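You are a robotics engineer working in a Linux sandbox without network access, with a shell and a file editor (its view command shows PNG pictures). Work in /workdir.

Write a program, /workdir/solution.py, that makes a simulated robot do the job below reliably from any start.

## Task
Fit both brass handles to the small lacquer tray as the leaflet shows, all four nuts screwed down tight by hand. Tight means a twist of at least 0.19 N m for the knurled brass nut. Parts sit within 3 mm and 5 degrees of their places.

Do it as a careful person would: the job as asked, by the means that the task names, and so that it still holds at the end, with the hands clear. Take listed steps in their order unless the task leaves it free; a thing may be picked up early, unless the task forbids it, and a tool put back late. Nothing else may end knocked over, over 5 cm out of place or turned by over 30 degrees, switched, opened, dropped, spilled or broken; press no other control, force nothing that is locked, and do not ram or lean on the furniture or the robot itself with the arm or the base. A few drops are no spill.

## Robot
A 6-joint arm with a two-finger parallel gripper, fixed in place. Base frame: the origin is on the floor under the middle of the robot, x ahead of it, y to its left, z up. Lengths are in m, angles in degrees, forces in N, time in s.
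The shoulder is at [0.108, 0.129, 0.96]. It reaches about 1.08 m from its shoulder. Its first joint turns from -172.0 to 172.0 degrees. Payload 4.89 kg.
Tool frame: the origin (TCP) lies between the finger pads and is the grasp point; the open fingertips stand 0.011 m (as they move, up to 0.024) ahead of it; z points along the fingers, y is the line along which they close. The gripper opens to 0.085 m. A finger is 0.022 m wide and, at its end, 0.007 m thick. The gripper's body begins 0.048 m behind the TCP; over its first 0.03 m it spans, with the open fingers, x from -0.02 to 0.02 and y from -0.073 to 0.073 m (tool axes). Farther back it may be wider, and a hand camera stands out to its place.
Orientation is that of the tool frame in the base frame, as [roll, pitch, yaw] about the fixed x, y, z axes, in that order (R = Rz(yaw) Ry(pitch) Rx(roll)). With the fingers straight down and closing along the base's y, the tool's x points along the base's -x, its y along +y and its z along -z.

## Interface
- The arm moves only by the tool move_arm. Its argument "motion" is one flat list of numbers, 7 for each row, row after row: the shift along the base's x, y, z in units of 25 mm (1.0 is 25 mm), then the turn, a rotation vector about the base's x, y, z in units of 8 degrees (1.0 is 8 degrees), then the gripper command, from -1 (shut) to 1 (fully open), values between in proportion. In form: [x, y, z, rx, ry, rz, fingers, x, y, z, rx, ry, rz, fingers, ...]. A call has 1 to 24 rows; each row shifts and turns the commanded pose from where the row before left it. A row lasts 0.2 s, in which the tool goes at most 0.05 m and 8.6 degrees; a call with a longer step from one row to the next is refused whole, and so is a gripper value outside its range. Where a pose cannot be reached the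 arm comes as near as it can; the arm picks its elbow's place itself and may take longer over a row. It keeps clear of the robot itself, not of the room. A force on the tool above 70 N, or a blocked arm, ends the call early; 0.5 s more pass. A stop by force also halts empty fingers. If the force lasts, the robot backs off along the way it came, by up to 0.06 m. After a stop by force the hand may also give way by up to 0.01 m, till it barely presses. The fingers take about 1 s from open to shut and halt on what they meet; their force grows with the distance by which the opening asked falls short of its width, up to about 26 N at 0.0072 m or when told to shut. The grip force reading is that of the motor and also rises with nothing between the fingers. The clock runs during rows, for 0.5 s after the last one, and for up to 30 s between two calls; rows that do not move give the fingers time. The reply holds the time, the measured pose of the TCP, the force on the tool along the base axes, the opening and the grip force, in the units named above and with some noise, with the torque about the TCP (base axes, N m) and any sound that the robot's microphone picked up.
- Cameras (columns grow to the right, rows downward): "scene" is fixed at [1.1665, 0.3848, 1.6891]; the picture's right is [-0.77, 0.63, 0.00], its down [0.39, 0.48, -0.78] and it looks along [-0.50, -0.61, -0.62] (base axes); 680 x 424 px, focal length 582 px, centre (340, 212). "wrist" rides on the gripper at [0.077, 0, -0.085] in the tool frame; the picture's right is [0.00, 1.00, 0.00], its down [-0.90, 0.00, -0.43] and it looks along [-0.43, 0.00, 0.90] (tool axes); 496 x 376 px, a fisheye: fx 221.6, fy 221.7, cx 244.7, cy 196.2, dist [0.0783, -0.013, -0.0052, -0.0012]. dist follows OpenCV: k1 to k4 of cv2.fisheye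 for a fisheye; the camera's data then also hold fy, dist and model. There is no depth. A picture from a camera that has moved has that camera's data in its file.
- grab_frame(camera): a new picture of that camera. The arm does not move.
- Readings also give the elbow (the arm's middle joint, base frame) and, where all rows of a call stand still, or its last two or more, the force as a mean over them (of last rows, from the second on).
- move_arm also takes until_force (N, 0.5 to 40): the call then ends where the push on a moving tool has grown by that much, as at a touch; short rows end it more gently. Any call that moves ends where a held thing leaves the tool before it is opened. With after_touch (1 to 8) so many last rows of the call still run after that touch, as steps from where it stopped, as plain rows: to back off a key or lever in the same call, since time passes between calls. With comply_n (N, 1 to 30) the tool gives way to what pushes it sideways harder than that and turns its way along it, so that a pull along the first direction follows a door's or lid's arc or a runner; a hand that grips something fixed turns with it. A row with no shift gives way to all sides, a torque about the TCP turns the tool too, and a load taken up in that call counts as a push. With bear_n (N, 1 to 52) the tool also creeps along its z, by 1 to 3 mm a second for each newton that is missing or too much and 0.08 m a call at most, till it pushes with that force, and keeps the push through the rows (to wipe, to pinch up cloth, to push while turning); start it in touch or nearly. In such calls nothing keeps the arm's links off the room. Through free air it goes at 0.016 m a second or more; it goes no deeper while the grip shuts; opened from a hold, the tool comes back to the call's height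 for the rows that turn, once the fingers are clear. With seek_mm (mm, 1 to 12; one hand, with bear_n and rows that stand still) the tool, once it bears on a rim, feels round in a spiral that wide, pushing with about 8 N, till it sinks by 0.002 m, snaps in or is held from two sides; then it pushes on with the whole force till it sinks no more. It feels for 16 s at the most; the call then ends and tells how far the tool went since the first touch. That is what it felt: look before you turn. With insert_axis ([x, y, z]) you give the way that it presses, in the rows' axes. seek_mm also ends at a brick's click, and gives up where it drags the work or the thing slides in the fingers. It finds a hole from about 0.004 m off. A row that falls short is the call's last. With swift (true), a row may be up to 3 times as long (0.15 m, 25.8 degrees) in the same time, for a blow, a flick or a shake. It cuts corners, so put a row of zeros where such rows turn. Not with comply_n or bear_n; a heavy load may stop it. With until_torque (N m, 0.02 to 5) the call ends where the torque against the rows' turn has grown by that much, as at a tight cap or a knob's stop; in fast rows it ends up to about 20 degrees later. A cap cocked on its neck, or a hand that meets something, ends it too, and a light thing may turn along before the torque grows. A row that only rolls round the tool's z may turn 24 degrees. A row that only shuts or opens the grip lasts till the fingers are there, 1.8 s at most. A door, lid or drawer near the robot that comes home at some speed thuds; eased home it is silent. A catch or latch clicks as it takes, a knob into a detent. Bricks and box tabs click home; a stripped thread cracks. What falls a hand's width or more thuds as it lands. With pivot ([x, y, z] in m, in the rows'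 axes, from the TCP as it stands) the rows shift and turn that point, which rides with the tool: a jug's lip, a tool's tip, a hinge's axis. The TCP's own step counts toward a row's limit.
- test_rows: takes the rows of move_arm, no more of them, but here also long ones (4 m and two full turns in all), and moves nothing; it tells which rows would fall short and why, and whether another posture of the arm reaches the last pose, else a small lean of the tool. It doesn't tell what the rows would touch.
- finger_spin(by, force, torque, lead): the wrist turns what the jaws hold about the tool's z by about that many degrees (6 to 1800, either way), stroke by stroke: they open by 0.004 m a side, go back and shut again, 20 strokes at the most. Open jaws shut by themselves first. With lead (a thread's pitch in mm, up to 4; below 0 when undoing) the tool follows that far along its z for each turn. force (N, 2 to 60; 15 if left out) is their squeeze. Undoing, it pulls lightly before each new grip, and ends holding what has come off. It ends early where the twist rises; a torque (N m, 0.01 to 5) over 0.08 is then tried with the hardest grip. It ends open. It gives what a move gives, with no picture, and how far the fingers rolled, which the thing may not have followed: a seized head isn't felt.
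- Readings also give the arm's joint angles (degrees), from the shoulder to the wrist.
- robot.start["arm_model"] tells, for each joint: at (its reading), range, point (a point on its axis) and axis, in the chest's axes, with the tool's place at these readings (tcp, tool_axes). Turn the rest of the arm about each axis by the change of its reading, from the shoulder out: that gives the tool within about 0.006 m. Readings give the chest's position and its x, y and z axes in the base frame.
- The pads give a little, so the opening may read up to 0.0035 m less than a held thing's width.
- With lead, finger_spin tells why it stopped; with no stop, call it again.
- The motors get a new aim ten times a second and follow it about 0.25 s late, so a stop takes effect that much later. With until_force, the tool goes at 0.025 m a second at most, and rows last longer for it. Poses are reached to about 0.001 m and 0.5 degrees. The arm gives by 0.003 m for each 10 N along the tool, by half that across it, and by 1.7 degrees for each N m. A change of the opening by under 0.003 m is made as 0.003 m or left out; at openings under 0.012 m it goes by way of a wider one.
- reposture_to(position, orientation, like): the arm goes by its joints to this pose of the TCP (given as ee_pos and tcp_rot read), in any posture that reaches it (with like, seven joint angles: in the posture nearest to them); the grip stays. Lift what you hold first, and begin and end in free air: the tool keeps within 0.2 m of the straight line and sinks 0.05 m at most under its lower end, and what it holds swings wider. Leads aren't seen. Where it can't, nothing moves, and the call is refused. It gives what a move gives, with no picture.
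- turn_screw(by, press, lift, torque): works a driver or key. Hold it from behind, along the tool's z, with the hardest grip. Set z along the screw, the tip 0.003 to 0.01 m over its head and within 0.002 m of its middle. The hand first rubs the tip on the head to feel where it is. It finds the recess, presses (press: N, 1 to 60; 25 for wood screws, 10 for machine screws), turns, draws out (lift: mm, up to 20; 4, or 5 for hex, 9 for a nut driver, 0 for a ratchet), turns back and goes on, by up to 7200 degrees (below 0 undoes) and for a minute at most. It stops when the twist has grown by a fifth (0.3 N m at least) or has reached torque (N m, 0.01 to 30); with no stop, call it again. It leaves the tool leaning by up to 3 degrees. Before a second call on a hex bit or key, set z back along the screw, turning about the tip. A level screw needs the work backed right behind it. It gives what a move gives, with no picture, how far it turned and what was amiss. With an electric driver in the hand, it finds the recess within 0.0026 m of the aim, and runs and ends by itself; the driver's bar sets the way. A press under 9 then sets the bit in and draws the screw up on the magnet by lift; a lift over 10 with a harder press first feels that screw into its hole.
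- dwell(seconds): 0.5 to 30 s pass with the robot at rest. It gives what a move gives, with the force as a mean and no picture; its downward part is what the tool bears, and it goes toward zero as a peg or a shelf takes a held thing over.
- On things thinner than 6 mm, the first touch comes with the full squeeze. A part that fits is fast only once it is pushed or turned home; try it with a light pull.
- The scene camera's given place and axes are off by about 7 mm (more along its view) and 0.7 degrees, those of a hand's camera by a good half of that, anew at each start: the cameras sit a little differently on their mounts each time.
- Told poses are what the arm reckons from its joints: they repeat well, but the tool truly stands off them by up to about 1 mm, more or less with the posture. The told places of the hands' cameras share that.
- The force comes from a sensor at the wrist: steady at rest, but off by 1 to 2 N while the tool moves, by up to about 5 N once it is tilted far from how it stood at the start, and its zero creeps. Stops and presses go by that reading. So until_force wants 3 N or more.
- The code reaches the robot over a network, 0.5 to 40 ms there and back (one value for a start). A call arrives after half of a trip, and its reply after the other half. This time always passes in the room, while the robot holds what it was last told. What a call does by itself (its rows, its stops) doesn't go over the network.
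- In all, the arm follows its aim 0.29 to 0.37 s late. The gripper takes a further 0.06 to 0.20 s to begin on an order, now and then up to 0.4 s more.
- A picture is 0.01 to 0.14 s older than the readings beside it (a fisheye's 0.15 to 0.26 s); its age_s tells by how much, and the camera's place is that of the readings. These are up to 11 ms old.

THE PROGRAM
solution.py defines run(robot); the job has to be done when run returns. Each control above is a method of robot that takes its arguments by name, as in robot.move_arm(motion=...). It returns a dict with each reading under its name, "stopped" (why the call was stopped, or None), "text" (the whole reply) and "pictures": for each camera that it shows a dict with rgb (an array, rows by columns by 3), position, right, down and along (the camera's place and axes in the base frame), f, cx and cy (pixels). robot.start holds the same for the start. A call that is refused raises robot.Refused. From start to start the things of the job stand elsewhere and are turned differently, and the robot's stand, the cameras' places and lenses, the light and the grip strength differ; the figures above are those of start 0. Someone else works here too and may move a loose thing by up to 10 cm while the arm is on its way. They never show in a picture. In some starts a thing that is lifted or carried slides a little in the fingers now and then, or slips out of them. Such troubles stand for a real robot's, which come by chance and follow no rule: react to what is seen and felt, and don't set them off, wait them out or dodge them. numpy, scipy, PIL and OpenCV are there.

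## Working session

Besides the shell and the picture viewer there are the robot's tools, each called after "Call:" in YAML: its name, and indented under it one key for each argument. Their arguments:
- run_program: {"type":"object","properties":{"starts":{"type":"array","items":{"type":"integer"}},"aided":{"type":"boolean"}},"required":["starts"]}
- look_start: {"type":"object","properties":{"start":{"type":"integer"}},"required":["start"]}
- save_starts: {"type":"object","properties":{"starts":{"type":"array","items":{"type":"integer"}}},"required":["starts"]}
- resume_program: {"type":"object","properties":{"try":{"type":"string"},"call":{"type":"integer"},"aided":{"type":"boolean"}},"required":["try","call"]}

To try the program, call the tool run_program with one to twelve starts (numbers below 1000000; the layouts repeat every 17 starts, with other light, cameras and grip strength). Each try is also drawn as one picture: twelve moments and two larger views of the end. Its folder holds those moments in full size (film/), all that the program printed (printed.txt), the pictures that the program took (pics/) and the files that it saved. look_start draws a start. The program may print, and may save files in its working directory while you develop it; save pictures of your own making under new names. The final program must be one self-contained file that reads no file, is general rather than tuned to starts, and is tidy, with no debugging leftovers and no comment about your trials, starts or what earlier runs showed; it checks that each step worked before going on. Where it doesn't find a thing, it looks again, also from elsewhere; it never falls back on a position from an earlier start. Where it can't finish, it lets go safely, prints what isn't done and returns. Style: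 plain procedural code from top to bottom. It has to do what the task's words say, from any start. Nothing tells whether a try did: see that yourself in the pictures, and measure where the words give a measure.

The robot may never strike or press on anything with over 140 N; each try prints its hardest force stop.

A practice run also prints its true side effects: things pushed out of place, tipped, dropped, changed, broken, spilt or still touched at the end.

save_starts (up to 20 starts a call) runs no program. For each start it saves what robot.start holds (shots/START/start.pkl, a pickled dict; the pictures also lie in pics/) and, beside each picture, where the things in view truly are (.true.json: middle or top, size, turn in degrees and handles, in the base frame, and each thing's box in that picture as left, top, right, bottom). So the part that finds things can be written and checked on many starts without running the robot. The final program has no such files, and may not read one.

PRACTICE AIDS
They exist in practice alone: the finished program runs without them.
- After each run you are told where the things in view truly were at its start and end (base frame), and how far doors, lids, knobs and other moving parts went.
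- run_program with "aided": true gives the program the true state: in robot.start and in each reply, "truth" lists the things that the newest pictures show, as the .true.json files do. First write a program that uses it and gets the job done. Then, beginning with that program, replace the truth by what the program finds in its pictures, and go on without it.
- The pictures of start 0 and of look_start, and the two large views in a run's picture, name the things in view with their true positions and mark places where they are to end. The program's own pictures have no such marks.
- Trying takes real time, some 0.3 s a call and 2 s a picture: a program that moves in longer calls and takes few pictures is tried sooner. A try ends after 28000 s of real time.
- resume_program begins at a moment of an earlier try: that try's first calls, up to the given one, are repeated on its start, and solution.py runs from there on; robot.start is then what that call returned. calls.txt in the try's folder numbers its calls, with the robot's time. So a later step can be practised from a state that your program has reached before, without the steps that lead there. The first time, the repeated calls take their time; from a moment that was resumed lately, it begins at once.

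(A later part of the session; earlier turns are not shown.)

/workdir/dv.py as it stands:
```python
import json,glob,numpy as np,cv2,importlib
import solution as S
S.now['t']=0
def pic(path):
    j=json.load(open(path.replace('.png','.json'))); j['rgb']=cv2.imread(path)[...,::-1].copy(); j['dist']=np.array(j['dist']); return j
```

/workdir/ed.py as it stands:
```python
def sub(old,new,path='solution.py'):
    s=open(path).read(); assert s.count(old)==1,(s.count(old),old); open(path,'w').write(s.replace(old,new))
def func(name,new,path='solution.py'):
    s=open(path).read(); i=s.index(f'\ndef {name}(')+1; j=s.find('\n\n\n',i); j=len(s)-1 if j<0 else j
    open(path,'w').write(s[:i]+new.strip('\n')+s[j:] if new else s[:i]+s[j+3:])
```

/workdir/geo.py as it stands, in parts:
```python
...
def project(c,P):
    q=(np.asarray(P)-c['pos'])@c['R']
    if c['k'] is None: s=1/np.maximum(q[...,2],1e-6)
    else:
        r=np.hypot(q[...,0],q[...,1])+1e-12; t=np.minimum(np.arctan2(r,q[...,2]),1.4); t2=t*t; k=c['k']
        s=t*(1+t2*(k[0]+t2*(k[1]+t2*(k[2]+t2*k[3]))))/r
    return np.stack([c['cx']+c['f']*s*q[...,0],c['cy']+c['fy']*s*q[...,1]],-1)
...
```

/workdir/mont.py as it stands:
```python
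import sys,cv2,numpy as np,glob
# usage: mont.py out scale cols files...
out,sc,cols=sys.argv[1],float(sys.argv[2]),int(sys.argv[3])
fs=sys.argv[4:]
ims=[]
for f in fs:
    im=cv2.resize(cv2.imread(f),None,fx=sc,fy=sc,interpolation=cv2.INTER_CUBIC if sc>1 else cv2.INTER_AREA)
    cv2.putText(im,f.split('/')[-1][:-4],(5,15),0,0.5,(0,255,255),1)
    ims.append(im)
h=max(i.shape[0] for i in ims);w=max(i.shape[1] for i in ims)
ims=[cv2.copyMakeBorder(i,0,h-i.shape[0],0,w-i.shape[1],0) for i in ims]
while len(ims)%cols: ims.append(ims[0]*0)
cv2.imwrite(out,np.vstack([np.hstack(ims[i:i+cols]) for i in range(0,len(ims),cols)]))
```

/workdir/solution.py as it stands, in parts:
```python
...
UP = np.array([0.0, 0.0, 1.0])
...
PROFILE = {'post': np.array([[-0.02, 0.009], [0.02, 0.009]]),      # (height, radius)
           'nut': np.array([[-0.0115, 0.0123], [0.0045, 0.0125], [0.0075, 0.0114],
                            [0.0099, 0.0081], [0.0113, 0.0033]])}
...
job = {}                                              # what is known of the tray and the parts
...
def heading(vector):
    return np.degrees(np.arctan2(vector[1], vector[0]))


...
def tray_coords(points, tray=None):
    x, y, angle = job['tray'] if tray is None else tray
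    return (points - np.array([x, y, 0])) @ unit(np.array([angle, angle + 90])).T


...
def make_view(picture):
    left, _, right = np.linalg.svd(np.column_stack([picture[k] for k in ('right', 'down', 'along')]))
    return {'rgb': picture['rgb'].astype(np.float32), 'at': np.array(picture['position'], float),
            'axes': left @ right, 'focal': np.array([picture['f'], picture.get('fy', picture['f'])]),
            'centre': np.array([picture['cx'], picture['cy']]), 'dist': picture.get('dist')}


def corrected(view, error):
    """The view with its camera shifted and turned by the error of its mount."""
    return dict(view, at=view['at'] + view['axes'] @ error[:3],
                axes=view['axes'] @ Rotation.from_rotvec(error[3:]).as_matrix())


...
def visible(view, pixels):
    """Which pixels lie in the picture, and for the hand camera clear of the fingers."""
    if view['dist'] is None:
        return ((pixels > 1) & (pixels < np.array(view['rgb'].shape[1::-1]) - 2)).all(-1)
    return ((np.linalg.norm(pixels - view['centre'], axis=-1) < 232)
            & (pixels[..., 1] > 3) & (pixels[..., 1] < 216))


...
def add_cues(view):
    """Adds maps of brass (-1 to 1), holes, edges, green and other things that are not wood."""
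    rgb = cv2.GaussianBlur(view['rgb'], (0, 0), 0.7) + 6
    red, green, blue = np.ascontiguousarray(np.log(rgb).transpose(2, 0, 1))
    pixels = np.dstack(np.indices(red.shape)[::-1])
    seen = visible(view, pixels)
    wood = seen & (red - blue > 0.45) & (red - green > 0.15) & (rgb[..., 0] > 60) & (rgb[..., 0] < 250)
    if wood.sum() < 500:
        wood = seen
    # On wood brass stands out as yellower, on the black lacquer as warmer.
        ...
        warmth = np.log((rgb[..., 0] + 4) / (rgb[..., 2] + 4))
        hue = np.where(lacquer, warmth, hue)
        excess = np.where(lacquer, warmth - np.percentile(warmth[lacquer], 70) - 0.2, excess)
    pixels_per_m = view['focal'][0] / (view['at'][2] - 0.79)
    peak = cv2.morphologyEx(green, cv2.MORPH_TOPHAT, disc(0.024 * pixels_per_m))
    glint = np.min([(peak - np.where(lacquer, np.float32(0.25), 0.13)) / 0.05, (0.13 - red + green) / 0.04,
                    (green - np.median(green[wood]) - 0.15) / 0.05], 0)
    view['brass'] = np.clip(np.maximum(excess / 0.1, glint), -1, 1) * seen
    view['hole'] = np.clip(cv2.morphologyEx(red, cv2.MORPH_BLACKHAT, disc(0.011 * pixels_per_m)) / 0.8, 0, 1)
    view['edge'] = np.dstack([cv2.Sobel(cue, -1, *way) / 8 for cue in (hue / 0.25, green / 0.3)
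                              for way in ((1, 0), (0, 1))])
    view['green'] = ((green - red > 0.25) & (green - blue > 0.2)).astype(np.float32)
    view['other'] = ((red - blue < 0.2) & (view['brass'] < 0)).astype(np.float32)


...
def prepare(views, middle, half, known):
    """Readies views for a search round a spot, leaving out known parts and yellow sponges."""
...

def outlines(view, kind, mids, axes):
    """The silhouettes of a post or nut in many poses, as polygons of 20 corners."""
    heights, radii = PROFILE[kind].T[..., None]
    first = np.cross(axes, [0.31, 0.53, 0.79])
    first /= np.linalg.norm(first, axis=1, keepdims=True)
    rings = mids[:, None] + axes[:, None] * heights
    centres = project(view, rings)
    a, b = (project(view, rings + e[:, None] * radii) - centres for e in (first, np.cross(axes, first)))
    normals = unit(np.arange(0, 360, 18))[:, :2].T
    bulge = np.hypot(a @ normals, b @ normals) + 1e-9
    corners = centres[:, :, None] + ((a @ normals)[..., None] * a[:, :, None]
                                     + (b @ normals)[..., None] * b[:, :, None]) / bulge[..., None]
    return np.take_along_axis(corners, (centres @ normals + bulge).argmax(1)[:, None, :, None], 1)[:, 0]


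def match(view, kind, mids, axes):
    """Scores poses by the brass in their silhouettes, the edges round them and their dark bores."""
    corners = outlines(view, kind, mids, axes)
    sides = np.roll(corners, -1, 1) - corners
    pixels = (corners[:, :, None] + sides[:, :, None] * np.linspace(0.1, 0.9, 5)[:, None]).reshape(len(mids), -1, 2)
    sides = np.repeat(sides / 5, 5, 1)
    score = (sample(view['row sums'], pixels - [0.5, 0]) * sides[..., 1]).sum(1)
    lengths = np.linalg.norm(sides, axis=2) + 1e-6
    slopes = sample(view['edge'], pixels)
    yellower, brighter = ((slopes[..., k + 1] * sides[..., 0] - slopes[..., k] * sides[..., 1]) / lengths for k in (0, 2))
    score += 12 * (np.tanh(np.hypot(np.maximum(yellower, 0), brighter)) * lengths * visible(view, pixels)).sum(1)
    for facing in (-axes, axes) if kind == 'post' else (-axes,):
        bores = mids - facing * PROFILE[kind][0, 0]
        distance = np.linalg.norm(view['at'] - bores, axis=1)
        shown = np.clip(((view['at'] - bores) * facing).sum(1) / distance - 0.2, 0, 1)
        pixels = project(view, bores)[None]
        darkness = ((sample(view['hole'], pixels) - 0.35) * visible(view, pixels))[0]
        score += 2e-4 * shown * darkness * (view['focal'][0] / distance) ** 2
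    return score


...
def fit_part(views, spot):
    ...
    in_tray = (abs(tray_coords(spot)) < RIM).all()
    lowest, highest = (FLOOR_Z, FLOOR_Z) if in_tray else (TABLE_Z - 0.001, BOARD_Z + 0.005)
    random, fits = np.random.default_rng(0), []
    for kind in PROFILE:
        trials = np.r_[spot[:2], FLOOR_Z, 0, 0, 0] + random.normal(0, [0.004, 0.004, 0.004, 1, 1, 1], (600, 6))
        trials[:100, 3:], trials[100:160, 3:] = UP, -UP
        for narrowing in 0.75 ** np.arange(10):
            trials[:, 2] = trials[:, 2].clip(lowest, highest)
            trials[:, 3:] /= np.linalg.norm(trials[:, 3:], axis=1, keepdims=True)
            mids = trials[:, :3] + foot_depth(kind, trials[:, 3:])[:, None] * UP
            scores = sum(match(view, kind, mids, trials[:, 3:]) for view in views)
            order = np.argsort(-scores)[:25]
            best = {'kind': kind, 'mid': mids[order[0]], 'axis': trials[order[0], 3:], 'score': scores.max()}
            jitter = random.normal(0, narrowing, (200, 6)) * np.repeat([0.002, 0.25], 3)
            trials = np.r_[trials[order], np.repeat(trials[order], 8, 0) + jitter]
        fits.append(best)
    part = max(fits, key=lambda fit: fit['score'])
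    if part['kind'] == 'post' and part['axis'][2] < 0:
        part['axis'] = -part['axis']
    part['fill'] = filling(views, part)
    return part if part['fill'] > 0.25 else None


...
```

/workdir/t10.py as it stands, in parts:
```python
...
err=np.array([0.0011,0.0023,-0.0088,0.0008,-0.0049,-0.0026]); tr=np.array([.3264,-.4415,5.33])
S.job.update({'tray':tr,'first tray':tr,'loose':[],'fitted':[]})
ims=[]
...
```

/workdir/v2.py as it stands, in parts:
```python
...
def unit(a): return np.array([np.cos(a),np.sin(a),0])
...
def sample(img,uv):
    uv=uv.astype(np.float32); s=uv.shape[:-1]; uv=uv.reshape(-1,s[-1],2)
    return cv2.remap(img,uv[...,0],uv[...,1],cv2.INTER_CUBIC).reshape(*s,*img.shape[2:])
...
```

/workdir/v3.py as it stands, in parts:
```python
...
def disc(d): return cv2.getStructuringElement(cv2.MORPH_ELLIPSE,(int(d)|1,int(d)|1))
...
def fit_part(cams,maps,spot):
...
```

```bash
cd /workdir && grep -v "stroke" runs/022_start31/printed.txt | cut -c1-150 | head -100
```

```text
0.0 STEP the near left post
5.5 spotted [ 0.17  -0.435  6.   ] [ 0.1623 -0.4393  5.7303 -0.      0.001  -0.0028 -0.0082 -0.0022 -0.001 ] 71
44.1 tray [ 0.1672 -0.4362  5.1917  0.0024 -0.0007 -0.0022 -0.0068 -0.001   0.0088] 286
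64.6 found bar [ 0.5057 -0.4321  0.783 ] [0. 1. 0.] 1.398
64.6 found bar [ 0.4497 -0.4321  0.783 ] [0. 1. 0.] 1.3671
64.6 found nut [ 0.574  -0.3033  0.7752] [0.05 0.47 0.88] 0.6906
64.6 found nut [ 0.6177 -0.4035  0.7793] [-0.01  0.03  1.  ] 0.8541
64.6 found post [ 0.5626 -0.5195  0.7882] [-0.01  0.01  1.  ] 0.644
64.6 found nut [ 0.5817 -0.4817  0.7788] [0.02 0.04 1.  ] 0.7906
64.6 found nut [ 0.6667 -0.5142  0.7733] [ 0.93 -0.33  0.14] 0.6848
64.6 found post [ 0.5688 -0.4159  0.7886] [-0.01  0.01  1.  ] 0.6284
64.6 found post [ 0.582  -0.3685  0.7884] [ 0.01 -0.01  1.  ] 0.6169
64.6 found post [ 0.6704 -0.3429  0.768 ] [1.   0.01 0.  ] 0.436
64.6   chose 95.1917 0 crowding 0.0
64.6   chose 50.1917 0 crowding 0.0
78.0 look post [ 0.5686 -0.4162  0.7883] [0.   0.02 1.  ] 0.48 moved [-0.0001 -0.0003 -0.0003]
78.0   chose 124.7751 0 crowding 0.0
96.0   grip [ 0.0002  0.0001 -0.0002] 0.0175 22.0 [0.  0.1 0.1]
100.5   rim 0.0 -0.02 [ 0.0001 -0.0001  0.0518] 56
100.5   chose 95.2434 0 crowding 0.0
110.7   set [ 0.0001 -0.      0.0001] [0.6 0.2 0.5]
113.6   chose 50.2434 0 crowding 0.0
119.8 look post [ 0.1372 -0.4393  0.7863] [0.02 0.03 1.  ] 0.6244 moved [-0.0003 -0.0003  0.0001]
124.5   circle [0.0005 0.0007 0.02  ] 0.6368
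141.9   grip [-0.0001  0.0001 -0.0003] 0.0175 21.7 [ 0.6 -0.1  0.2]
147.0   rim 0.0956 0.08 [ 0.0654  0.0066 -0.3241] 0
150.5   rim 0.0 -0.02 [-0.0002  0.     -0.0166] 56
160.9   tap 0 0 False 0.8476 [ 0.6 -0.2 -0.5]
168.2   seat [ 0.3199 -0.3192  0.8204] [0.2 0.2 0.6]
172.9 STEP the far left post
172.9   chose 95.2269 0 crowding 0.0
172.9   chose 50.2269 0 crowding 0.0
180.2 look post [ 0.5815 -0.3688  0.7896] [0.02 0.   1.  ] 0.5107 moved [-0.0004 -0.0003  0.0012]
180.2   chose 136.0763 0 crowding 0.0
199.5   grip [-0.0001 -0.0003  0.0011] 0.018 22.2 [0.8 0.3 0.3]
204.2   rim 0.0 -0.02 [0.0001 0.     0.0131] 56
204.2   chose 95.2399 0 crowding 0.0
213.8   set [ 0.0006 -0.0003  0.0015] [0.5 0.2 0.3]
216.8   chose 50.2399 0 crowding 0.0
222.7 look post [ 0.1373 -0.4394  0.7862] [0.01 0.02 1.  ] 0.5657 moved [-0.0006 -0.0002 -0.0015]
227.3   circle [0.0008 0.0001 0.02  ] 0.626
250.2   grip [ 0.0007 -0.0002  0.0007] 0.018 21.8 [0.7 0.3 0.4]
255.3   rim 0.0956 -0.08 [-0.0002  0.0002  0.0198] 36
267.0   tap 0 0 False 0.8473 [ 0.2  0.3 -0.2]
274.7   seat [ 0.3387 -0.524   0.8204] [0.5 0.3 0.1]
279.5 STEP the far right post
279.5   chose 95.2597 0 crowding 0.0
279.5   chose 140.2597 0 crowding 0.0
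287.1 look post [ 0.5626 -0.5197  0.7891] [-0.01 -0.    1.  ] 0.6005 moved [ 0.     -0.0002  0.0009]
287.1   chose 96.6709 0 crowding 0.0
306.0   grip [-0.0005  0.0003  0.0001] 0.018 21.9 [0.4 0.2 0.3]
310.6   rim 0.0 -0.02 [ 0.0002 -0.0001 -0.0364] 56
310.6   chose 95.2233 0 crowding 0.0
320.3   set [-0.0003 -0.0004  0.0012] [0.6 0.5 0.7]
323.0   chose 50.2233 0 crowding 0.0
328.7 look post [ 0.1367 -0.4392  0.7862] [0.02 0.02 1.  ] 0.6119 moved [-0.0003  0.     -0.001 ]
333.5   circle [0.0008 0.0001 0.02  ] 0.6225
349.0   grip [-0.0004 -0.0007  0.0002] 0.0175 22.0 [ 0.5  0.3 -0.1]
354.1   rim -0.0956 -0.08 [ 0.0002 -0.0003 -0.0675] 36
373.4   tap 0 0 False 0.8474 [ 0.3  0.1 -0.4]
Setback: the post went down beside its stud
382.9 SETBACK
386.3   rim 0.0 -0.02 [-0.0005  0.0002  0.0819] 56
386.3   chose 95.2377 0 crowding 0.0
396.4   set [ 0.      0.0001 -0.    ] [0.1 0.5 0.5]
438.9 found bar [ 0.5044 -0.4321  0.783 ] [0. 1. 0.] 1.4206
438.9 found bar [ 0.4504 -0.4321  0.783 ] [0. 1. 0.] 1.3989
438.9 found nut [ 0.5737 -0.3033  0.7751] [-0.01  0.49  0.87] 0.7012
438.9 found nut [ 0.6176 -0.4036  0.7792] [-0.    0.01  1.  ] 0.8616
438.9 found nut [ 0.5817 -0.4815  0.7792] [-0.01  0.04  1.  ] 0.7986
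438.9 found nut [ 0.6666 -0.5143  0.7733] [ 0.93 -0.34  0.13] 0.6665
438.9 found post [ 0.6702 -0.3429  0.7683] [-1.   -0.01  0.01] 0.4265
438.9 found post [ 0.1372 -0.4388  0.7862] [0.   0.02 1.  ] 0.4254
438.9   chose 95.2377 0 crowding 0.0
438.9   chose 50.2377 0 crowding 0.0
468.3 look post [ 0.1365 -0.4387  0.7863] [0.03 0.02 1.  ] 0.6266 moved [-0.0007  0.      0.0001]
473.1   circle [0.0007 0.     0.02  ] 0.6186
491.1   grip [-0.0003 -0.     -0.0001] 0.0175 21.7 [0.3 0.1 0.1]
496.4   rim -0.0956 -0.08 [ 0.0001 -0.0004 -0.1387] 36
508.1   tap 0 0 False 0.847 [ 0.6  0.1 -0.5]
Setback: the post went down beside its stud
517.7 SETBACK
521.0   rim 0.0 -0.02 [0.     0.0004 0.1317] 56
521.0   chose 95.2307 0 crowding 0.0
531.1   set [-0.     -0.0008  0.0002] [0.1 0.  0.5]
573.7 found bar [ 0.5044 -0.4321  0.783 ] [0. 1. 0.] 1.4178
573.7 found bar [ 0.4504 -0.4321  0.783 ] [0. 1. 0.] 1.3958
573.7 found nut [ 0.5735 -0.3032  0.775 ] [0.01 0.39 0.92] 0.6755
573.7 found nut [ 0.6176 -0.4034  0.7792] [ 0.02 -0.    1.  ] 0.8629
573.7 found nut [ 0.5816 -0.4815  0.7794] [-0.04  0.01  1.  ] 0.8091
573.7 found nut [ 0.6665 -0.514   0.7735] [ 0.95 -0.3   0.09] 0.6644
573.7 found post [ 0.6702 -0.3429  0.7683] [-1.   -0.01  0.01] 0.4249
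573.7 found post [ 0.1373 -0.4395  0.7862] [-0.01  0.01  1.  ] 0.3655
573.7   chose 95.2307 0 crowding 0.0
573.7   chose 50.2307 0 crowding 0.0
599.2 look post [ 0.6698 -0.3431  0.7685] [-1.   -0.02  0.02] 0.4689 moved [-0.0004 -0.0003  0.0002]
599.2   chose 180.8788 0 crowding 0.0
619.7   grip [-0.0003  0.      0.0005] 0.0165 21.9 [-0.2  0.1  2. ]
625.0   rim 0.0 -0.02 [0.0005 0.0001 0.0193] 56
625.0   chose 184.9732 0 crowding 0.0
```

```bash
cd /workdir && cat > pics_at.py <<'E'
import sys,glob,re
# usage: pics_at.py run t0 t1 -> picture files grabbed in that time span
def pics_at(run,t0,t1):
    ts=[float(l.split()[1]) for l in open(f'runs/{run}/calls.txt') if 'grab_frame' in l]
    fs=sorted(glob.glob(f'runs/{run}/pics/*.png'),key=lambda f:(int(f.split('/')[-1].split('_')[0]),f))
    fs=[f for f in fs if not f.split('/')[-1].startswith('000_')]
    assert len(fs)==len(ts),(len(fs),len(ts))
    return [f for f,t in zip(fs,ts) if t0<=t<=t1]
if __name__=='__main__':
    print(*pics_at(sys.argv[1],float(sys.argv[2]),float(sys.argv[3])))
E
python mont.py m0.png 1.0 3 $(python pics_at.py 022_start4 704 712) $(python pics_at.py 022_start4 752 761) $(python pics_at.py 022_start4 852 863) $(python pics_at.py 022_start31 820 831)
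```

```text
(no output)
```

View /workdir/m0.png

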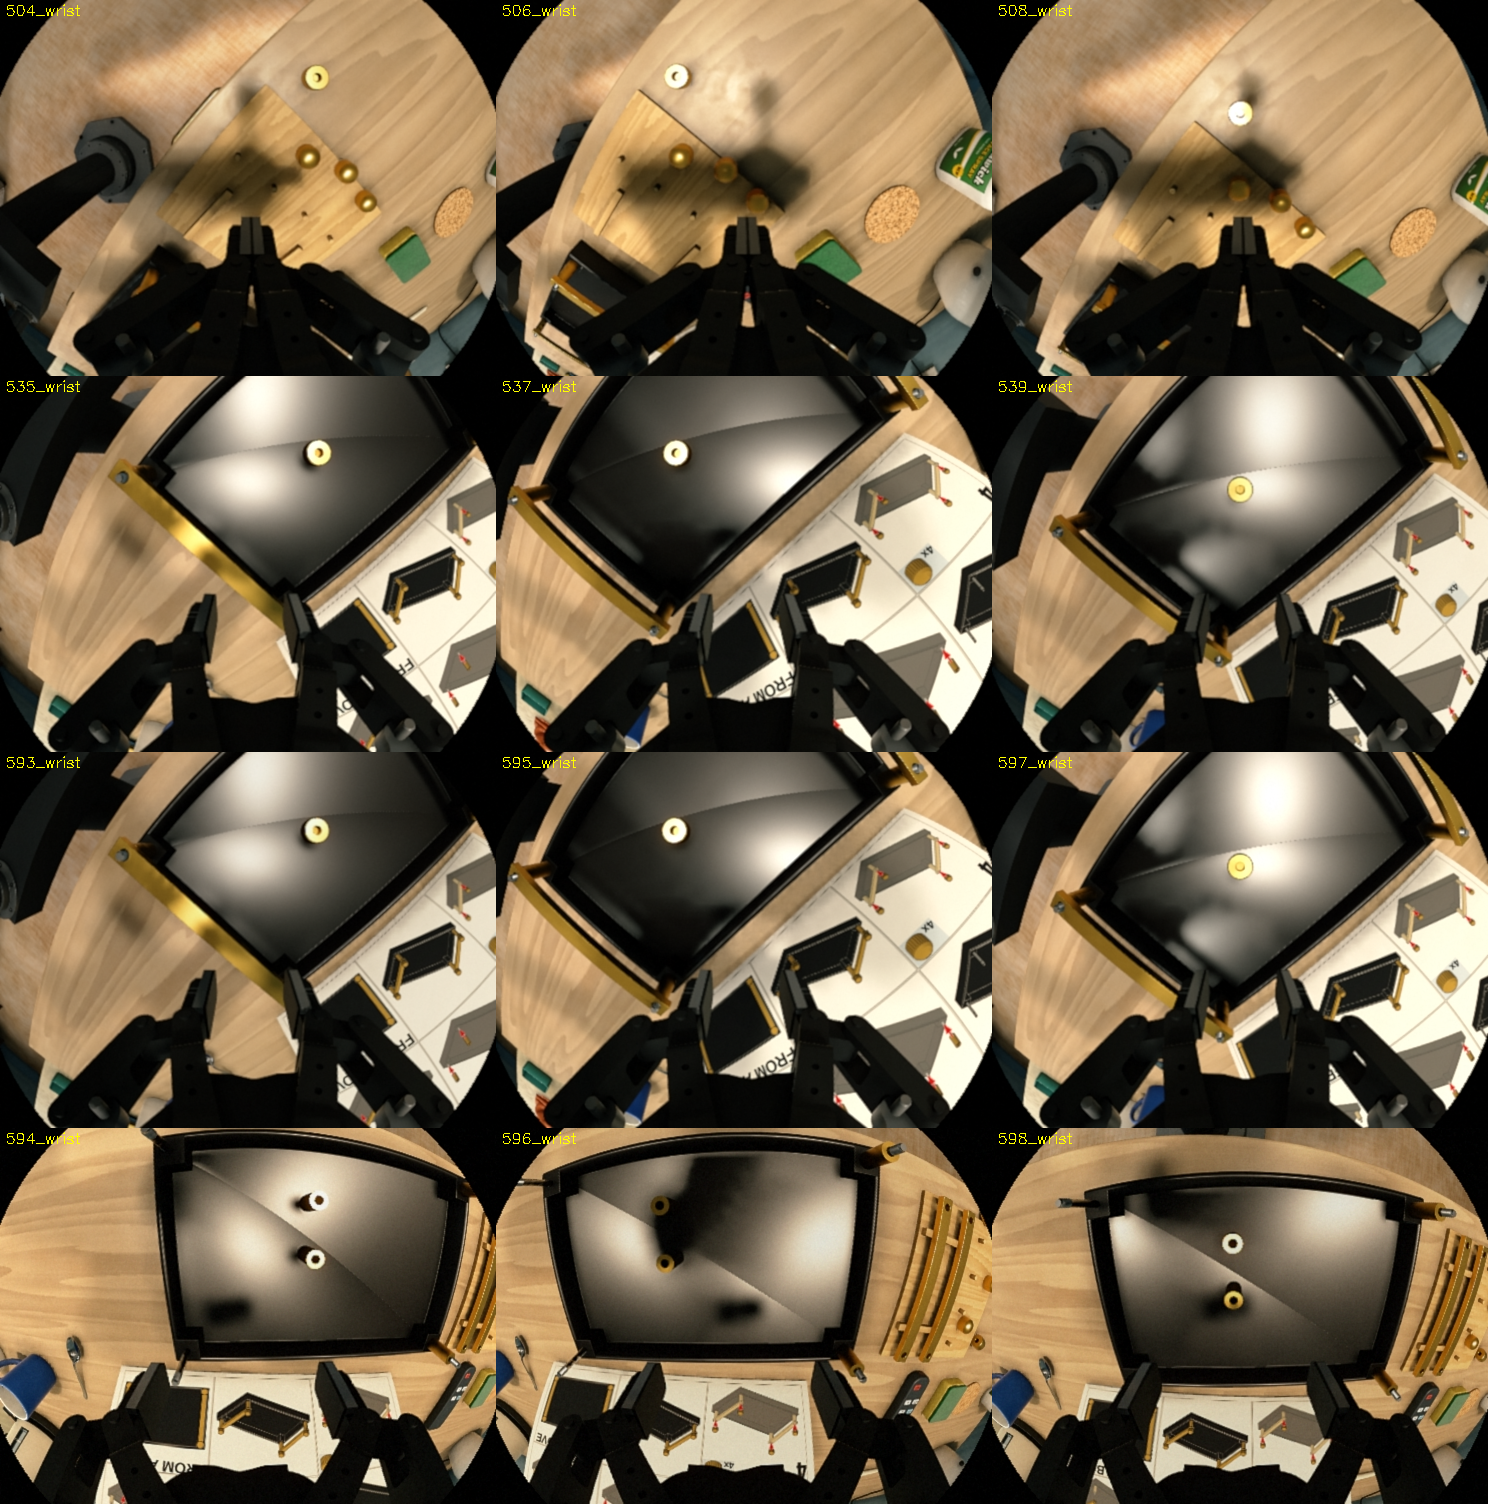

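```bash
cd /workdir
cat > looks.py <<'E'
from dv import *
from pics_at import pics_at
import re,sys
np.set_printoptions(suppress=True,linewidth=200,precision=4)
def arr(s): return np.array(s.split(),float)
def cases(run):
    out=[]
    for l in open(f'runs/{run}/printed.txt'):
        m=re.match(r'([\d.]+) tray \[(.*)\]',l)
        if m: a=arr(m[2]); tr,err=a[:3],a[3:]
        m=re.match(r'([\d.]+) look (post|nut) \[(.*?)\] \[(.*?)\] (\S+)',l)
        if m: out.append((run,float(m[1]),m[2],arr(m[3]),arr(m[4]),float(m[5]),tr,err))
    return out
def replay(c):
    run,t,kind,mid,axis,fill,tr,err=c
    S.job.update({'tray':tr,'first tray':tr,'loose':[],'fitted':[]})
    V=[S.corrected(S.make_view(pic(f)),err) for f in pics_at(run,0,t+.05)[-3:]]
    S.prepare(V,mid,.1,[]); p=S.fit_part(V,mid)
    return V,p
def line(c):
    V,p=replay(c); run,t,kind,mid,axis,fill,tr,err=c
    where='B' if (abs(S.tray_coords(mid))<S.RIM).all() else ' '
    if p is None: return f'{run} {t} {kind} NONE'
    flag='  <<<' if p['kind']!=kind or (abs if kind=='post' else float)(p['axis']@axis)<.9 else ''
    return f"{run} {t:7.1f} {where} {p['kind']:4} {(1000*(p['mid']-mid)).round(1)} {p['axis'].round(2)} was {axis} fill {p['fill']:.2f} ({fill:.2f}){flag}"
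if __name__=='__main__':
    from multiprocessing import Pool
    cs=[c for r in sys.argv[2:] for c in cases(r) if sys.argv[1] in (c[2],'all')]
    for l in Pool(2).imap(line,cs): print(l)
E
cat > t9.py <<'E'
from looks import *
ims=[]
for c in cases('022_start4'):
    if c[1] in (711.3,760.6,862.4,1014.6,1206.8,910.4):
        V,p=replay(c); row=[]
        for v in V:
            px=tuple(S.project(v,c[3]).astype(float))
            row.append(cv2.getRectSubPix(v['rgb'].astype(np.uint8),(44,44),px)[...,::-1])
        for v in V:
            px=tuple(S.project(v,c[3]).astype(float))
            for k in (0,1):
                ch=np.log(cv2.GaussianBlur(v['rgb'],(0,0),.7)[...,k]+6).copy()
                h=np.clip(cv2.morphologyEx(ch,cv2.MORPH_BLACKHAT,S.disc(.011*221/.22))/.8,0,1)
                row.append(np.dstack([cv2.getRectSubPix((h*255).astype(np.uint8),(44,44),px)]*3))
        ims.append(np.hstack(row))
cv2.imwrite('m0.png',cv2.resize(np.vstack(ims),None,fx=3.5,fy=3.5,interpolation=cv2.INTER_CUBIC))
E
python t9.py
```

```text
(no output)
```

View /workdir/m0.png

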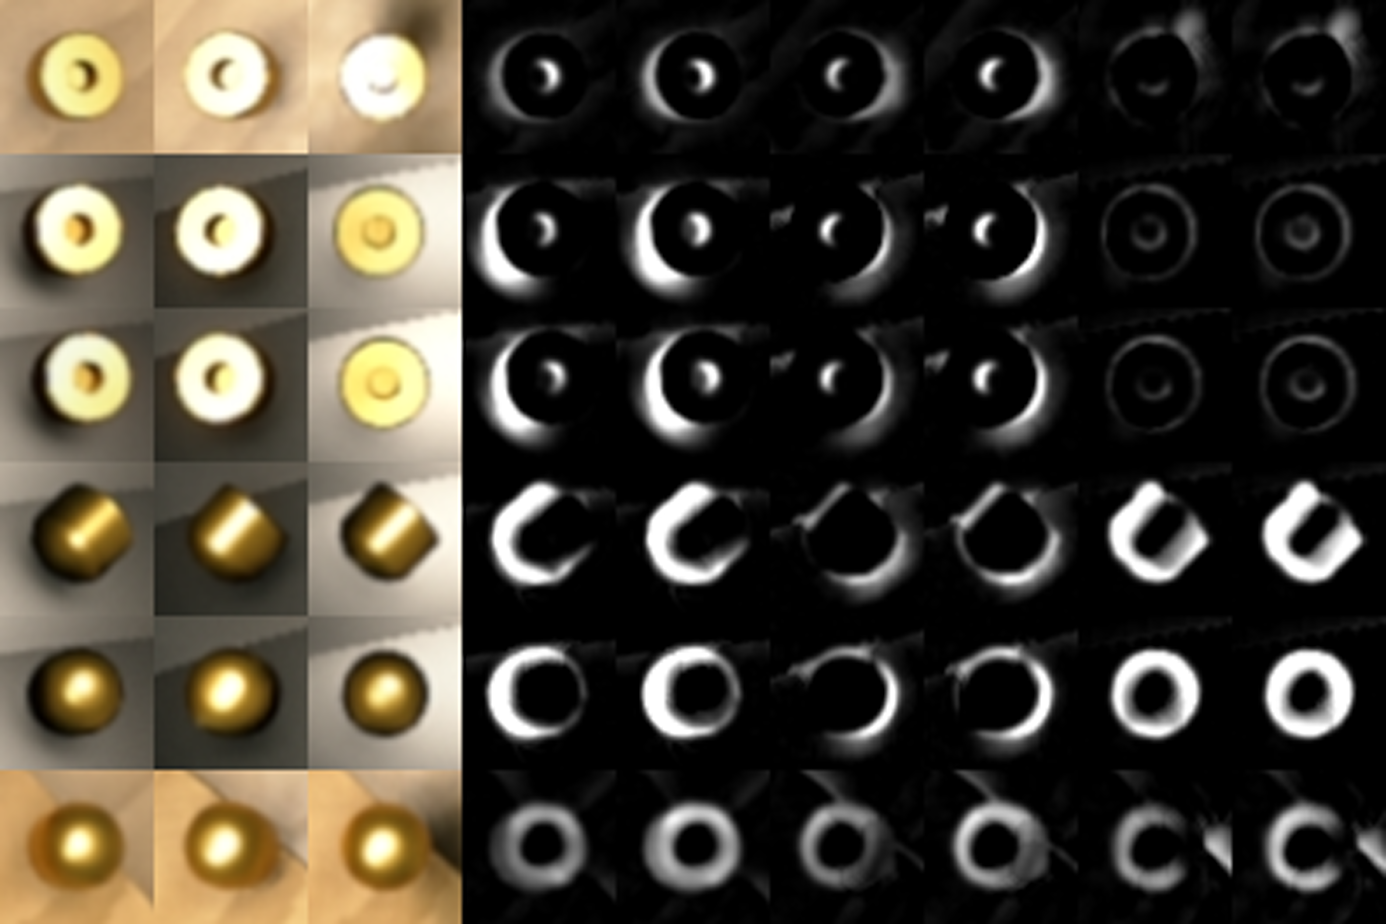

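```bash
cd /workdir && cat > e1.py <<'E'
from ed import *
sub("""    view['hole'] = np.clip(cv2.morphologyEx(red, cv2.MORPH_BLACKHAT, disc(0.011 * pixels_per_m)) / 0.8, 0, 1)
""","""    view['light'] = green
""")
sub("Adds maps of brass (-1 to 1), holes, edges,","Adds maps of brass (-1 to 1), lightness, edges,")
sub("""def outlines(view, kind, mids, axes):""","""def across_axes(axes):
    \"\"\"Two unit vectors at right angles to each axis and to each other.\"\"\"
    first = np.cross(axes, [0.31, 0.53, 0.79])
    first /= np.linalg.norm(first, axis=1, keepdims=True)
    return np.stack([first, np.cross(axes, first)], 1)


def outlines(view, kind, mids, axes):""")
sub("""    first = np.cross(axes, [0.31, 0.53, 0.79])
    first /= np.linalg.norm(first, axis=1, keepdims=True)
    rings = mids[:, None] + axes[:, None] * heights
    centres = project(view, rings)
    a, b = (project(view, rings + e[:, None] * radii) - centres for e in (first, np.cross(axes, first)))
""","""    rings = mids[:, None] + axes[:, None] * heights
    centres = project(view, rings)
    a, b = (project(view, rings + e[:, None] * radii) - centres for e in across_axes(axes).swapaxes(0, 1))
""")
sub("""    for facing in (-axes, axes) if kind == 'post' else (-axes,):
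        bores = mids - facing * PROFILE[kind][0, 0]
        distance = np.linalg.norm(view['at'] - bores, axis=1)
        shown = np.clip(((view['at'] - bores) * facing).sum(1) / distance - 0.2, 0, 1)
        pixels = project(view, bores)[None]
        darkness = ((sample(view['hole'], pixels) - 0.35) * visible(view, pixels))[0]
        score += 2e-4 * shown * darkness * (view['focal'][0] / distance) ** 2
    return score
""","""    ring = unit(np.arange(0, 360, 45))[:, :2] @ across_axes(axes)
    for facing, has_bore in ((-axes, True), (axes, kind == 'post')):
        ends = mids - facing * PROFILE[kind][0, 0]
        distance = np.linalg.norm(view['at'] - ends, axis=1)
        shown = np.clip(((view['at'] - ends) * facing).sum(1) / distance - 0.2, 0, 1) * visible(view, project(view, ends))
        inner, outer = (sample(view['light'], project(view, ends[:, None] + r * ring)).mean(1) for r in (0.0022, 0.0065))
        darker = np.tanh((outer - inner) / 0.3)
        score += 2e-4 * shown * (darker - 0.1 if has_bore else -np.maximum(darker, 0)) * (view['focal'][0] / distance) ** 2
    return score
""")
sub("""            trials[:, 3:] /= np.linalg.norm(trials[:, 3:], axis=1, keepdims=True)
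""","""            trials[:, 3:] /= np.linalg.norm(trials[:, 3:], axis=1, keepdims=True)
            if in_tray:                               # on the flat floor a part either stands or lies
                trials[:, 3:] = np.where(abs(trials[:, 5:]) > 0.8, np.sign(trials[:, 5:]) * UP,
                                         unit(heading(trials[:, 3:].T)))
""")
sub("part['fill'] > 0.25","part['fill'] > 0.12")
E
python e1.py && time python looks.py all 021_start0 022_start4 022_start29 022_start31
```

```text
021_start0    73.8   post [ 0.  -0.1  0.9] [ 0.01 -0.    1.  ] was [ 0. -0.  1.] fill 0.40 (0.40)
021_start0   118.1 B post [ 0.1  0.1 -0.2] [0. 0. 1.] was [-0.01  0.02  1.  ] fill 0.67 (0.68)
021_start0   172.4   post [ 0.  -0.1 -0.1] [-0.    0.01  1.  ] was [-0.01  0.01  1.  ] fill 0.36 (0.35)
021_start0   213.7 B post [-0.1  0.4 -0.2] [0. 0. 1.] was [-0.01  0.02  1.  ] fill 0.68 (0.68)
021_start0   269.1   post [-0.4 -0.2  0.2] [-0.    0.01  1.  ] was [-0.01  0.02  1.  ] fill 0.32 (0.33)
021_start0   310.9 B post [-0.3  0.2 -0.2] [0. 0. 1.] was [-0.02  0.01  1.  ] fill 0.68 (0.66)
021_start0   376.1   post [ 0.1 -0.3  0.4] [ 0.1  -0.99  0.06] was [ 0.1  -0.99  0.05] fill 0.37 (0.34)
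021_start0   422.5 B post [ 0.2  0.  -0.1] [-1.   -0.09 -0.  ] was [0.99 0.1  0.01] fill 0.78 (0.75)
021_start0   469.5 B post [-0.3  0.1 -0.2] [0. 0. 1.] was [-0.03  0.    1.  ] fill 0.71 (0.70)
021_start0   677.8   nut  [-0.1 -0.1 -0.4] [-0.02  0.01  1.  ] was [-0.01  0.01  1.  ] fill 0.74 (0.76)
021_start0   723.4 B nut  [ 0.3 -0.1 -1.6] [0. 0. 1.] was [-0.02  0.14  0.99] fill 0.86 (0.84)
021_start0   920.3   nut  [0.1 0.1 0.1] [0.15 0.18 0.97] was [0.17 0.2  0.97] fill 0.66 (0.66)
021_start0   971.3 B nut  [ 0.1 -0.1 -1.6] [0. 0. 1.] was [-0.04  0.13  0.99] fill 0.88 (0.86)
021_start0  1201.1   nut  [ 0.1 -0.1 -0.3] [-0.04  0.01  1.  ] was [-0.06  0.06  1.  ] fill 0.76 (0.84)
021_start0  1245.8 B nut  [ 0.1  0.  -1.3] [0. 0. 1.] was [-0.05  0.1   0.99] fill 0.88 (0.87)
021_start0  1348.8 B nut  [ 0.1 -0.  -1.3] [0. 0. 1.] was [-0.05  0.1   0.99] fill 0.88 (0.88)
022_start4    77.5   post [-0.1  0.1  1.1] [0. 0. 1.] was [0. 0. 1.] fill 0.51 (0.52)
022_start4   121.8 B post [ 0.   0.2 -0.2] [0. 0. 1.] was [-0.    0.02  1.  ] fill 0.68 (0.68)
022_start4   186.6   post [ 0.1 -0.1  0.8] [ 0.01 -0.01  1.  ] was [ 0.01 -0.    1.  ] fill 0.58 (0.59)
022_start4   228.2 B post [-0.1 -0.  -0.2] [0. 0. 1.] was [-0.02  0.01  1.  ] fill 0.68 (0.68)
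022_start4   292.2   post [ 0.2 -0.1  0.6] [-0.01  0.    1.  ] was [-0.    0.02  1.  ] fill 0.55 (0.55)
022_start4   336.6 B post [ 0.1 -0.1 -0.1] [0. 0. 1.] was [-0.01 -0.    1.  ] fill 0.67 (0.66)
022_start4   396.2   post [ 0.2 -0.1  0.5] [0.   0.01 1.  ] was [-0.01  0.02  1.  ] fill 0.56 (0.63)
022_start4   482.3   post [ 0.  -0.3  0.3] [-0.01  0.02  1.  ] was [-0.  0.  1.] fill 0.65 (0.65)
022_start4   525.0 B post [-0.1  0.1 -0.2] [0. 0. 1.] was [-0.02  0.01  1.  ] fill 0.71 (0.70)
022_start4   711.3   nut  [-0.1 -0.  -5.2] [ 0.01 -0.02 -1.  ] was [-0.03  0.04  1.  ] fill 0.58 (0.59)  <<<
022_start4   760.6 B nut  [-1.1  1.2 -5.5] [-0. -0. -1.] was [ 0.54 -0.56  0.62] fill 0.88 (0.75)  <<<
022_start4   811.0 B nut  [-1.   1.4 -5.5] [-0. -0. -1.] was [ 0.41 -0.66  0.63] fill 0.88 (0.75)  <<<
022_start4   862.4 B nut  [ 0.9  1.2 -0.5] [-0. -0. -1.] was [-0.15 -0.2  -0.97] fill 0.83 (0.79)
022_start4   910.4 B nut  [ 0.4 -0.1 -1.6] [-1.  0.  0.] was [-0.98 -0.01  0.18] fill 0.91 (0.87)
022_start4   965.9 B nut  [-0.2 -0.2 -1.8] [ 0.98 -0.18 -0.  ] was [ 0.97 -0.14  0.19] fill 0.85 (0.85)
022_start4  1014.6 B nut  [ 0.1 -0.  -1.1] [0. 0. 1.] was [-0.03  0.09  1.  ] fill 0.88 (0.86)
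022_start4  1206.8   nut  [ 0.2 -0.1  0.3] [-0.   -0.01  1.  ] was [ 0.01 -0.01  1.  ] fill 0.72 (0.72)
022_start4  1250.5 B nut  [-0.1 -0.  -1.1] [0. 0. 1.] was [-0.02  0.09  1.  ] fill 0.86 (0.85)
022_start4  1456.6   nut  [-0.  -0.   0.2] [-0.04  0.    1.  ] was [-0.04  0.01  1.  ] fill 0.83 (0.84)
022_start4  1508.0 B nut  [ 0.3 -0.1 -1. ] [0. 0. 1.] was [-0.02  0.08  1.  ] fill 0.32 (0.86)
022_start4  1707.4   nut  [-0.1  0.1  0.1] [ 0.   -0.03  1.  ] was [ 0.02 -0.04  1.  ] fill 0.73 (0.74)
022_start4  1757.4 B nut  [ 0.   0.1 -1.1] [0. 0. 1.] was [-0.03  0.09  1.  ] fill 0.89 (0.88)
022_start4  2096.0 B nut  [ 0.1 -0.  -0.9] [0. 0. 1.] was [-0.    0.07  1.  ] fill 0.86 (0.87)
022_start29    76.4   post [ 0.2  0.2 -0.5] [-0.01  0.    1.  ] was [-0.  0.  1.] fill 0.57 (0.57)
022_start29   121.3 B post [ 0.   0.1 -0.1] [0. 0. 1.] was [-0.01 -0.01  1.  ] fill 0.74 (0.73)
022_start29   177.1   post [-0.1 -0.2  0.1] [-0.01  0.01  1.  ] was [ 0. -0.  1.] fill 0.69 (0.67)
022_start29   223.5 B post [-0.1 -0.1 -0.1] [0. 0. 1.] was [-0.   -0.01  1.  ] fill 0.70 (0.70)
022_start29   465.0 B post [0.1 0.1 0. ] [0. 0. 1.] was [ 0. -0.  1.] fill 0.69 (0.69)
022_start29   520.4   post [-0.  -0.2 -0.1] [ 0.02 -0.    1.  ] was [0. 0. 1.] fill 0.51 (0.52)
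022_start29   564.8 B post [ 0.1  0.2 -0.1] [0. 0. 1.] was [ 0.   -0.01  1.  ] fill 0.73 (0.72)
022_start29   630.3   post [-0.2  0.2 -0.5] [0.02 0.01 1.  ] was [0.   0.01 1.  ] fill 0.51 (0.49)
022_start29   673.4 B post [-0.   0.1 -0.1] [0. 0. 1.] was [ 0.   -0.01  1.  ] fill 0.70 (0.71)
022_start31    78.0   post [0.  0.1 0.6] [0.02 0.02 1.  ] was [0.   0.02 1.  ] fill 0.46 (0.48)
022_start31   119.8 B post [ 0.5  0.1 -0.3] [0. 0. 1.] was [0.02 0.03 1.  ] fill 0.18 (0.62)
022_start31   180.2   post [ 0.1  0.3 -0.3] [ 0.01 -0.01  1.  ] was [0.02 0.   1.  ] fill 0.52 (0.51)
022_start31   222.7 B post [ 0.6  0.2 -0.2] [0. 0. 1.] was [0.01 0.02 1.  ] fill 0.13 (0.57)
022_start31   287.1   post [ 0.2 -0.1 -0.2] [-0.  0.  1.] was [-0.01 -0.    1.  ] fill 0.62 (0.60)
022_start31   328.7 B post [ 0.5  0.2 -0.2] [0. 0. 1.] was [0.02 0.02 1.  ] fill 0.18 (0.61)
022_start31   468.3 B post [ 0.7  0.3 -0.3] [0. 0. 1.] was [0.03 0.02 1.  ] fill 0.44 (0.63)
022_start31   599.2   post [ 0.  -0.1 -0.4] [-1.   -0.01  0.  ] was [-1.   -0.02  0.02] fill 0.49 (0.47)
022_start31   648.7 B post [-0.3  0.  -0.6] [-1.   -0.09 -0.  ] was [1.   0.07 0.03] fill 0.80 (0.78)
022_start31   702.4 B post [ 0.   0.  -0.1] [0. 0. 1.] was [ 0.01 -0.01  1.  ] fill 0.32 (0.31)
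022_start31   830.0 B post [-0.1  0.1 -0.1] [0. 0. 1.] was [-0.   -0.01  1.  ] fill 0.32 (0.30)
real	0m19.554s
user	0m37.663s
sys	0m0.797s
```

```bash
cd /workdir && cat t6.py
```

```text
import solution as S, numpy as np, pickle, time, sys
from v3 import report, DS
from scipy.spatial.transform import Rotation as Rot
import collect
print(abs(S.hand(33,21)-collect.hand(33,21)).max())
S.now['t']=0
for d in DS:
    D=pickle.load(open(f'runs/{d}/log.pkl','rb')); L=D['log']; t0=time.time()
    g,sc=S.spot_tray(S.make_view(L[0]['pic']))
    U=S.heading(D['u'])
    x,n=S.fit_rim([S.make_view(l['pic']) for l in L if l['tag']=='cal'],np.r_[g,np.zeros(6)],(.02,.008,.004,.004)); old=np.load(f'tcal_{d}.npy')
    print(d,((g[:2]-D['c'][:2])*1e3).round(),round(S.wrap(g[2]-U)),round(sc,2),n,((x[:2]-old[:2])*1e3).round(1),((x[3:6]-old[3:6])*1e3).round(1),np.degrees(x[6:]-old[6:]).round(2),round(time.time()-t0,1))
    S.job.update({'tray':x[:3],'first tray':x[:3],'loose':[],'fitted':[]})
    V=[S.corrected(S.make_view(l['pic']),x[3:]) for l in L if l['tag']=='survey']; mid=S.on_tray(.365,0,0); t0=time.time()
    S.prepare(V,mid,.325,[]); c=S.find_clutter(V,mid,.325); P=S.find_parts(V,mid,.325)
    for p in P: p.setdefault('ratio',0); p.setdefault('score',p['fill'])
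    print('   ',report(P,[],D['truth']),len(c),round(time.time()-t0,1))
```

```bash
cd /workdir && cat > t9.py <<'E'
from looks import *
ims=[]
for c in cases('022_start31')+cases('022_start4'):
    if c[1] in (119.8,222.7,468.3,702.4,1508.0):
        V,p=replay(c); row=[]
        for v in V:
            px=tuple(S.project(v,c[3]).astype(float))
            row.append(cv2.getRectSubPix(v['rgb'].astype(np.uint8),(44,44),px)[...,::-1])
            row.append(np.dstack([cv2.getRectSubPix(((v['brass']+1)*127).astype(np.uint8),(44,44),px)]*3))
            co=S.outlines(v,p['kind'],p['mid'][None],p['axis'][None])[0]
            m=cv2.fillConvexPoly(np.zeros(v['brass'].shape,np.uint8),co.round().astype(np.int32),255)
            row.append(np.dstack([cv2.getRectSubPix(m,(44,44),px)]*3))
        ims.append(np.hstack(row))
cv2.imwrite('m0.png',cv2.resize(np.vstack(ims),None,fx=3.5,fy=3.5,interpolation=cv2.INTER_NEAREST))
E
python t9.py
```

```text
(no output)
```

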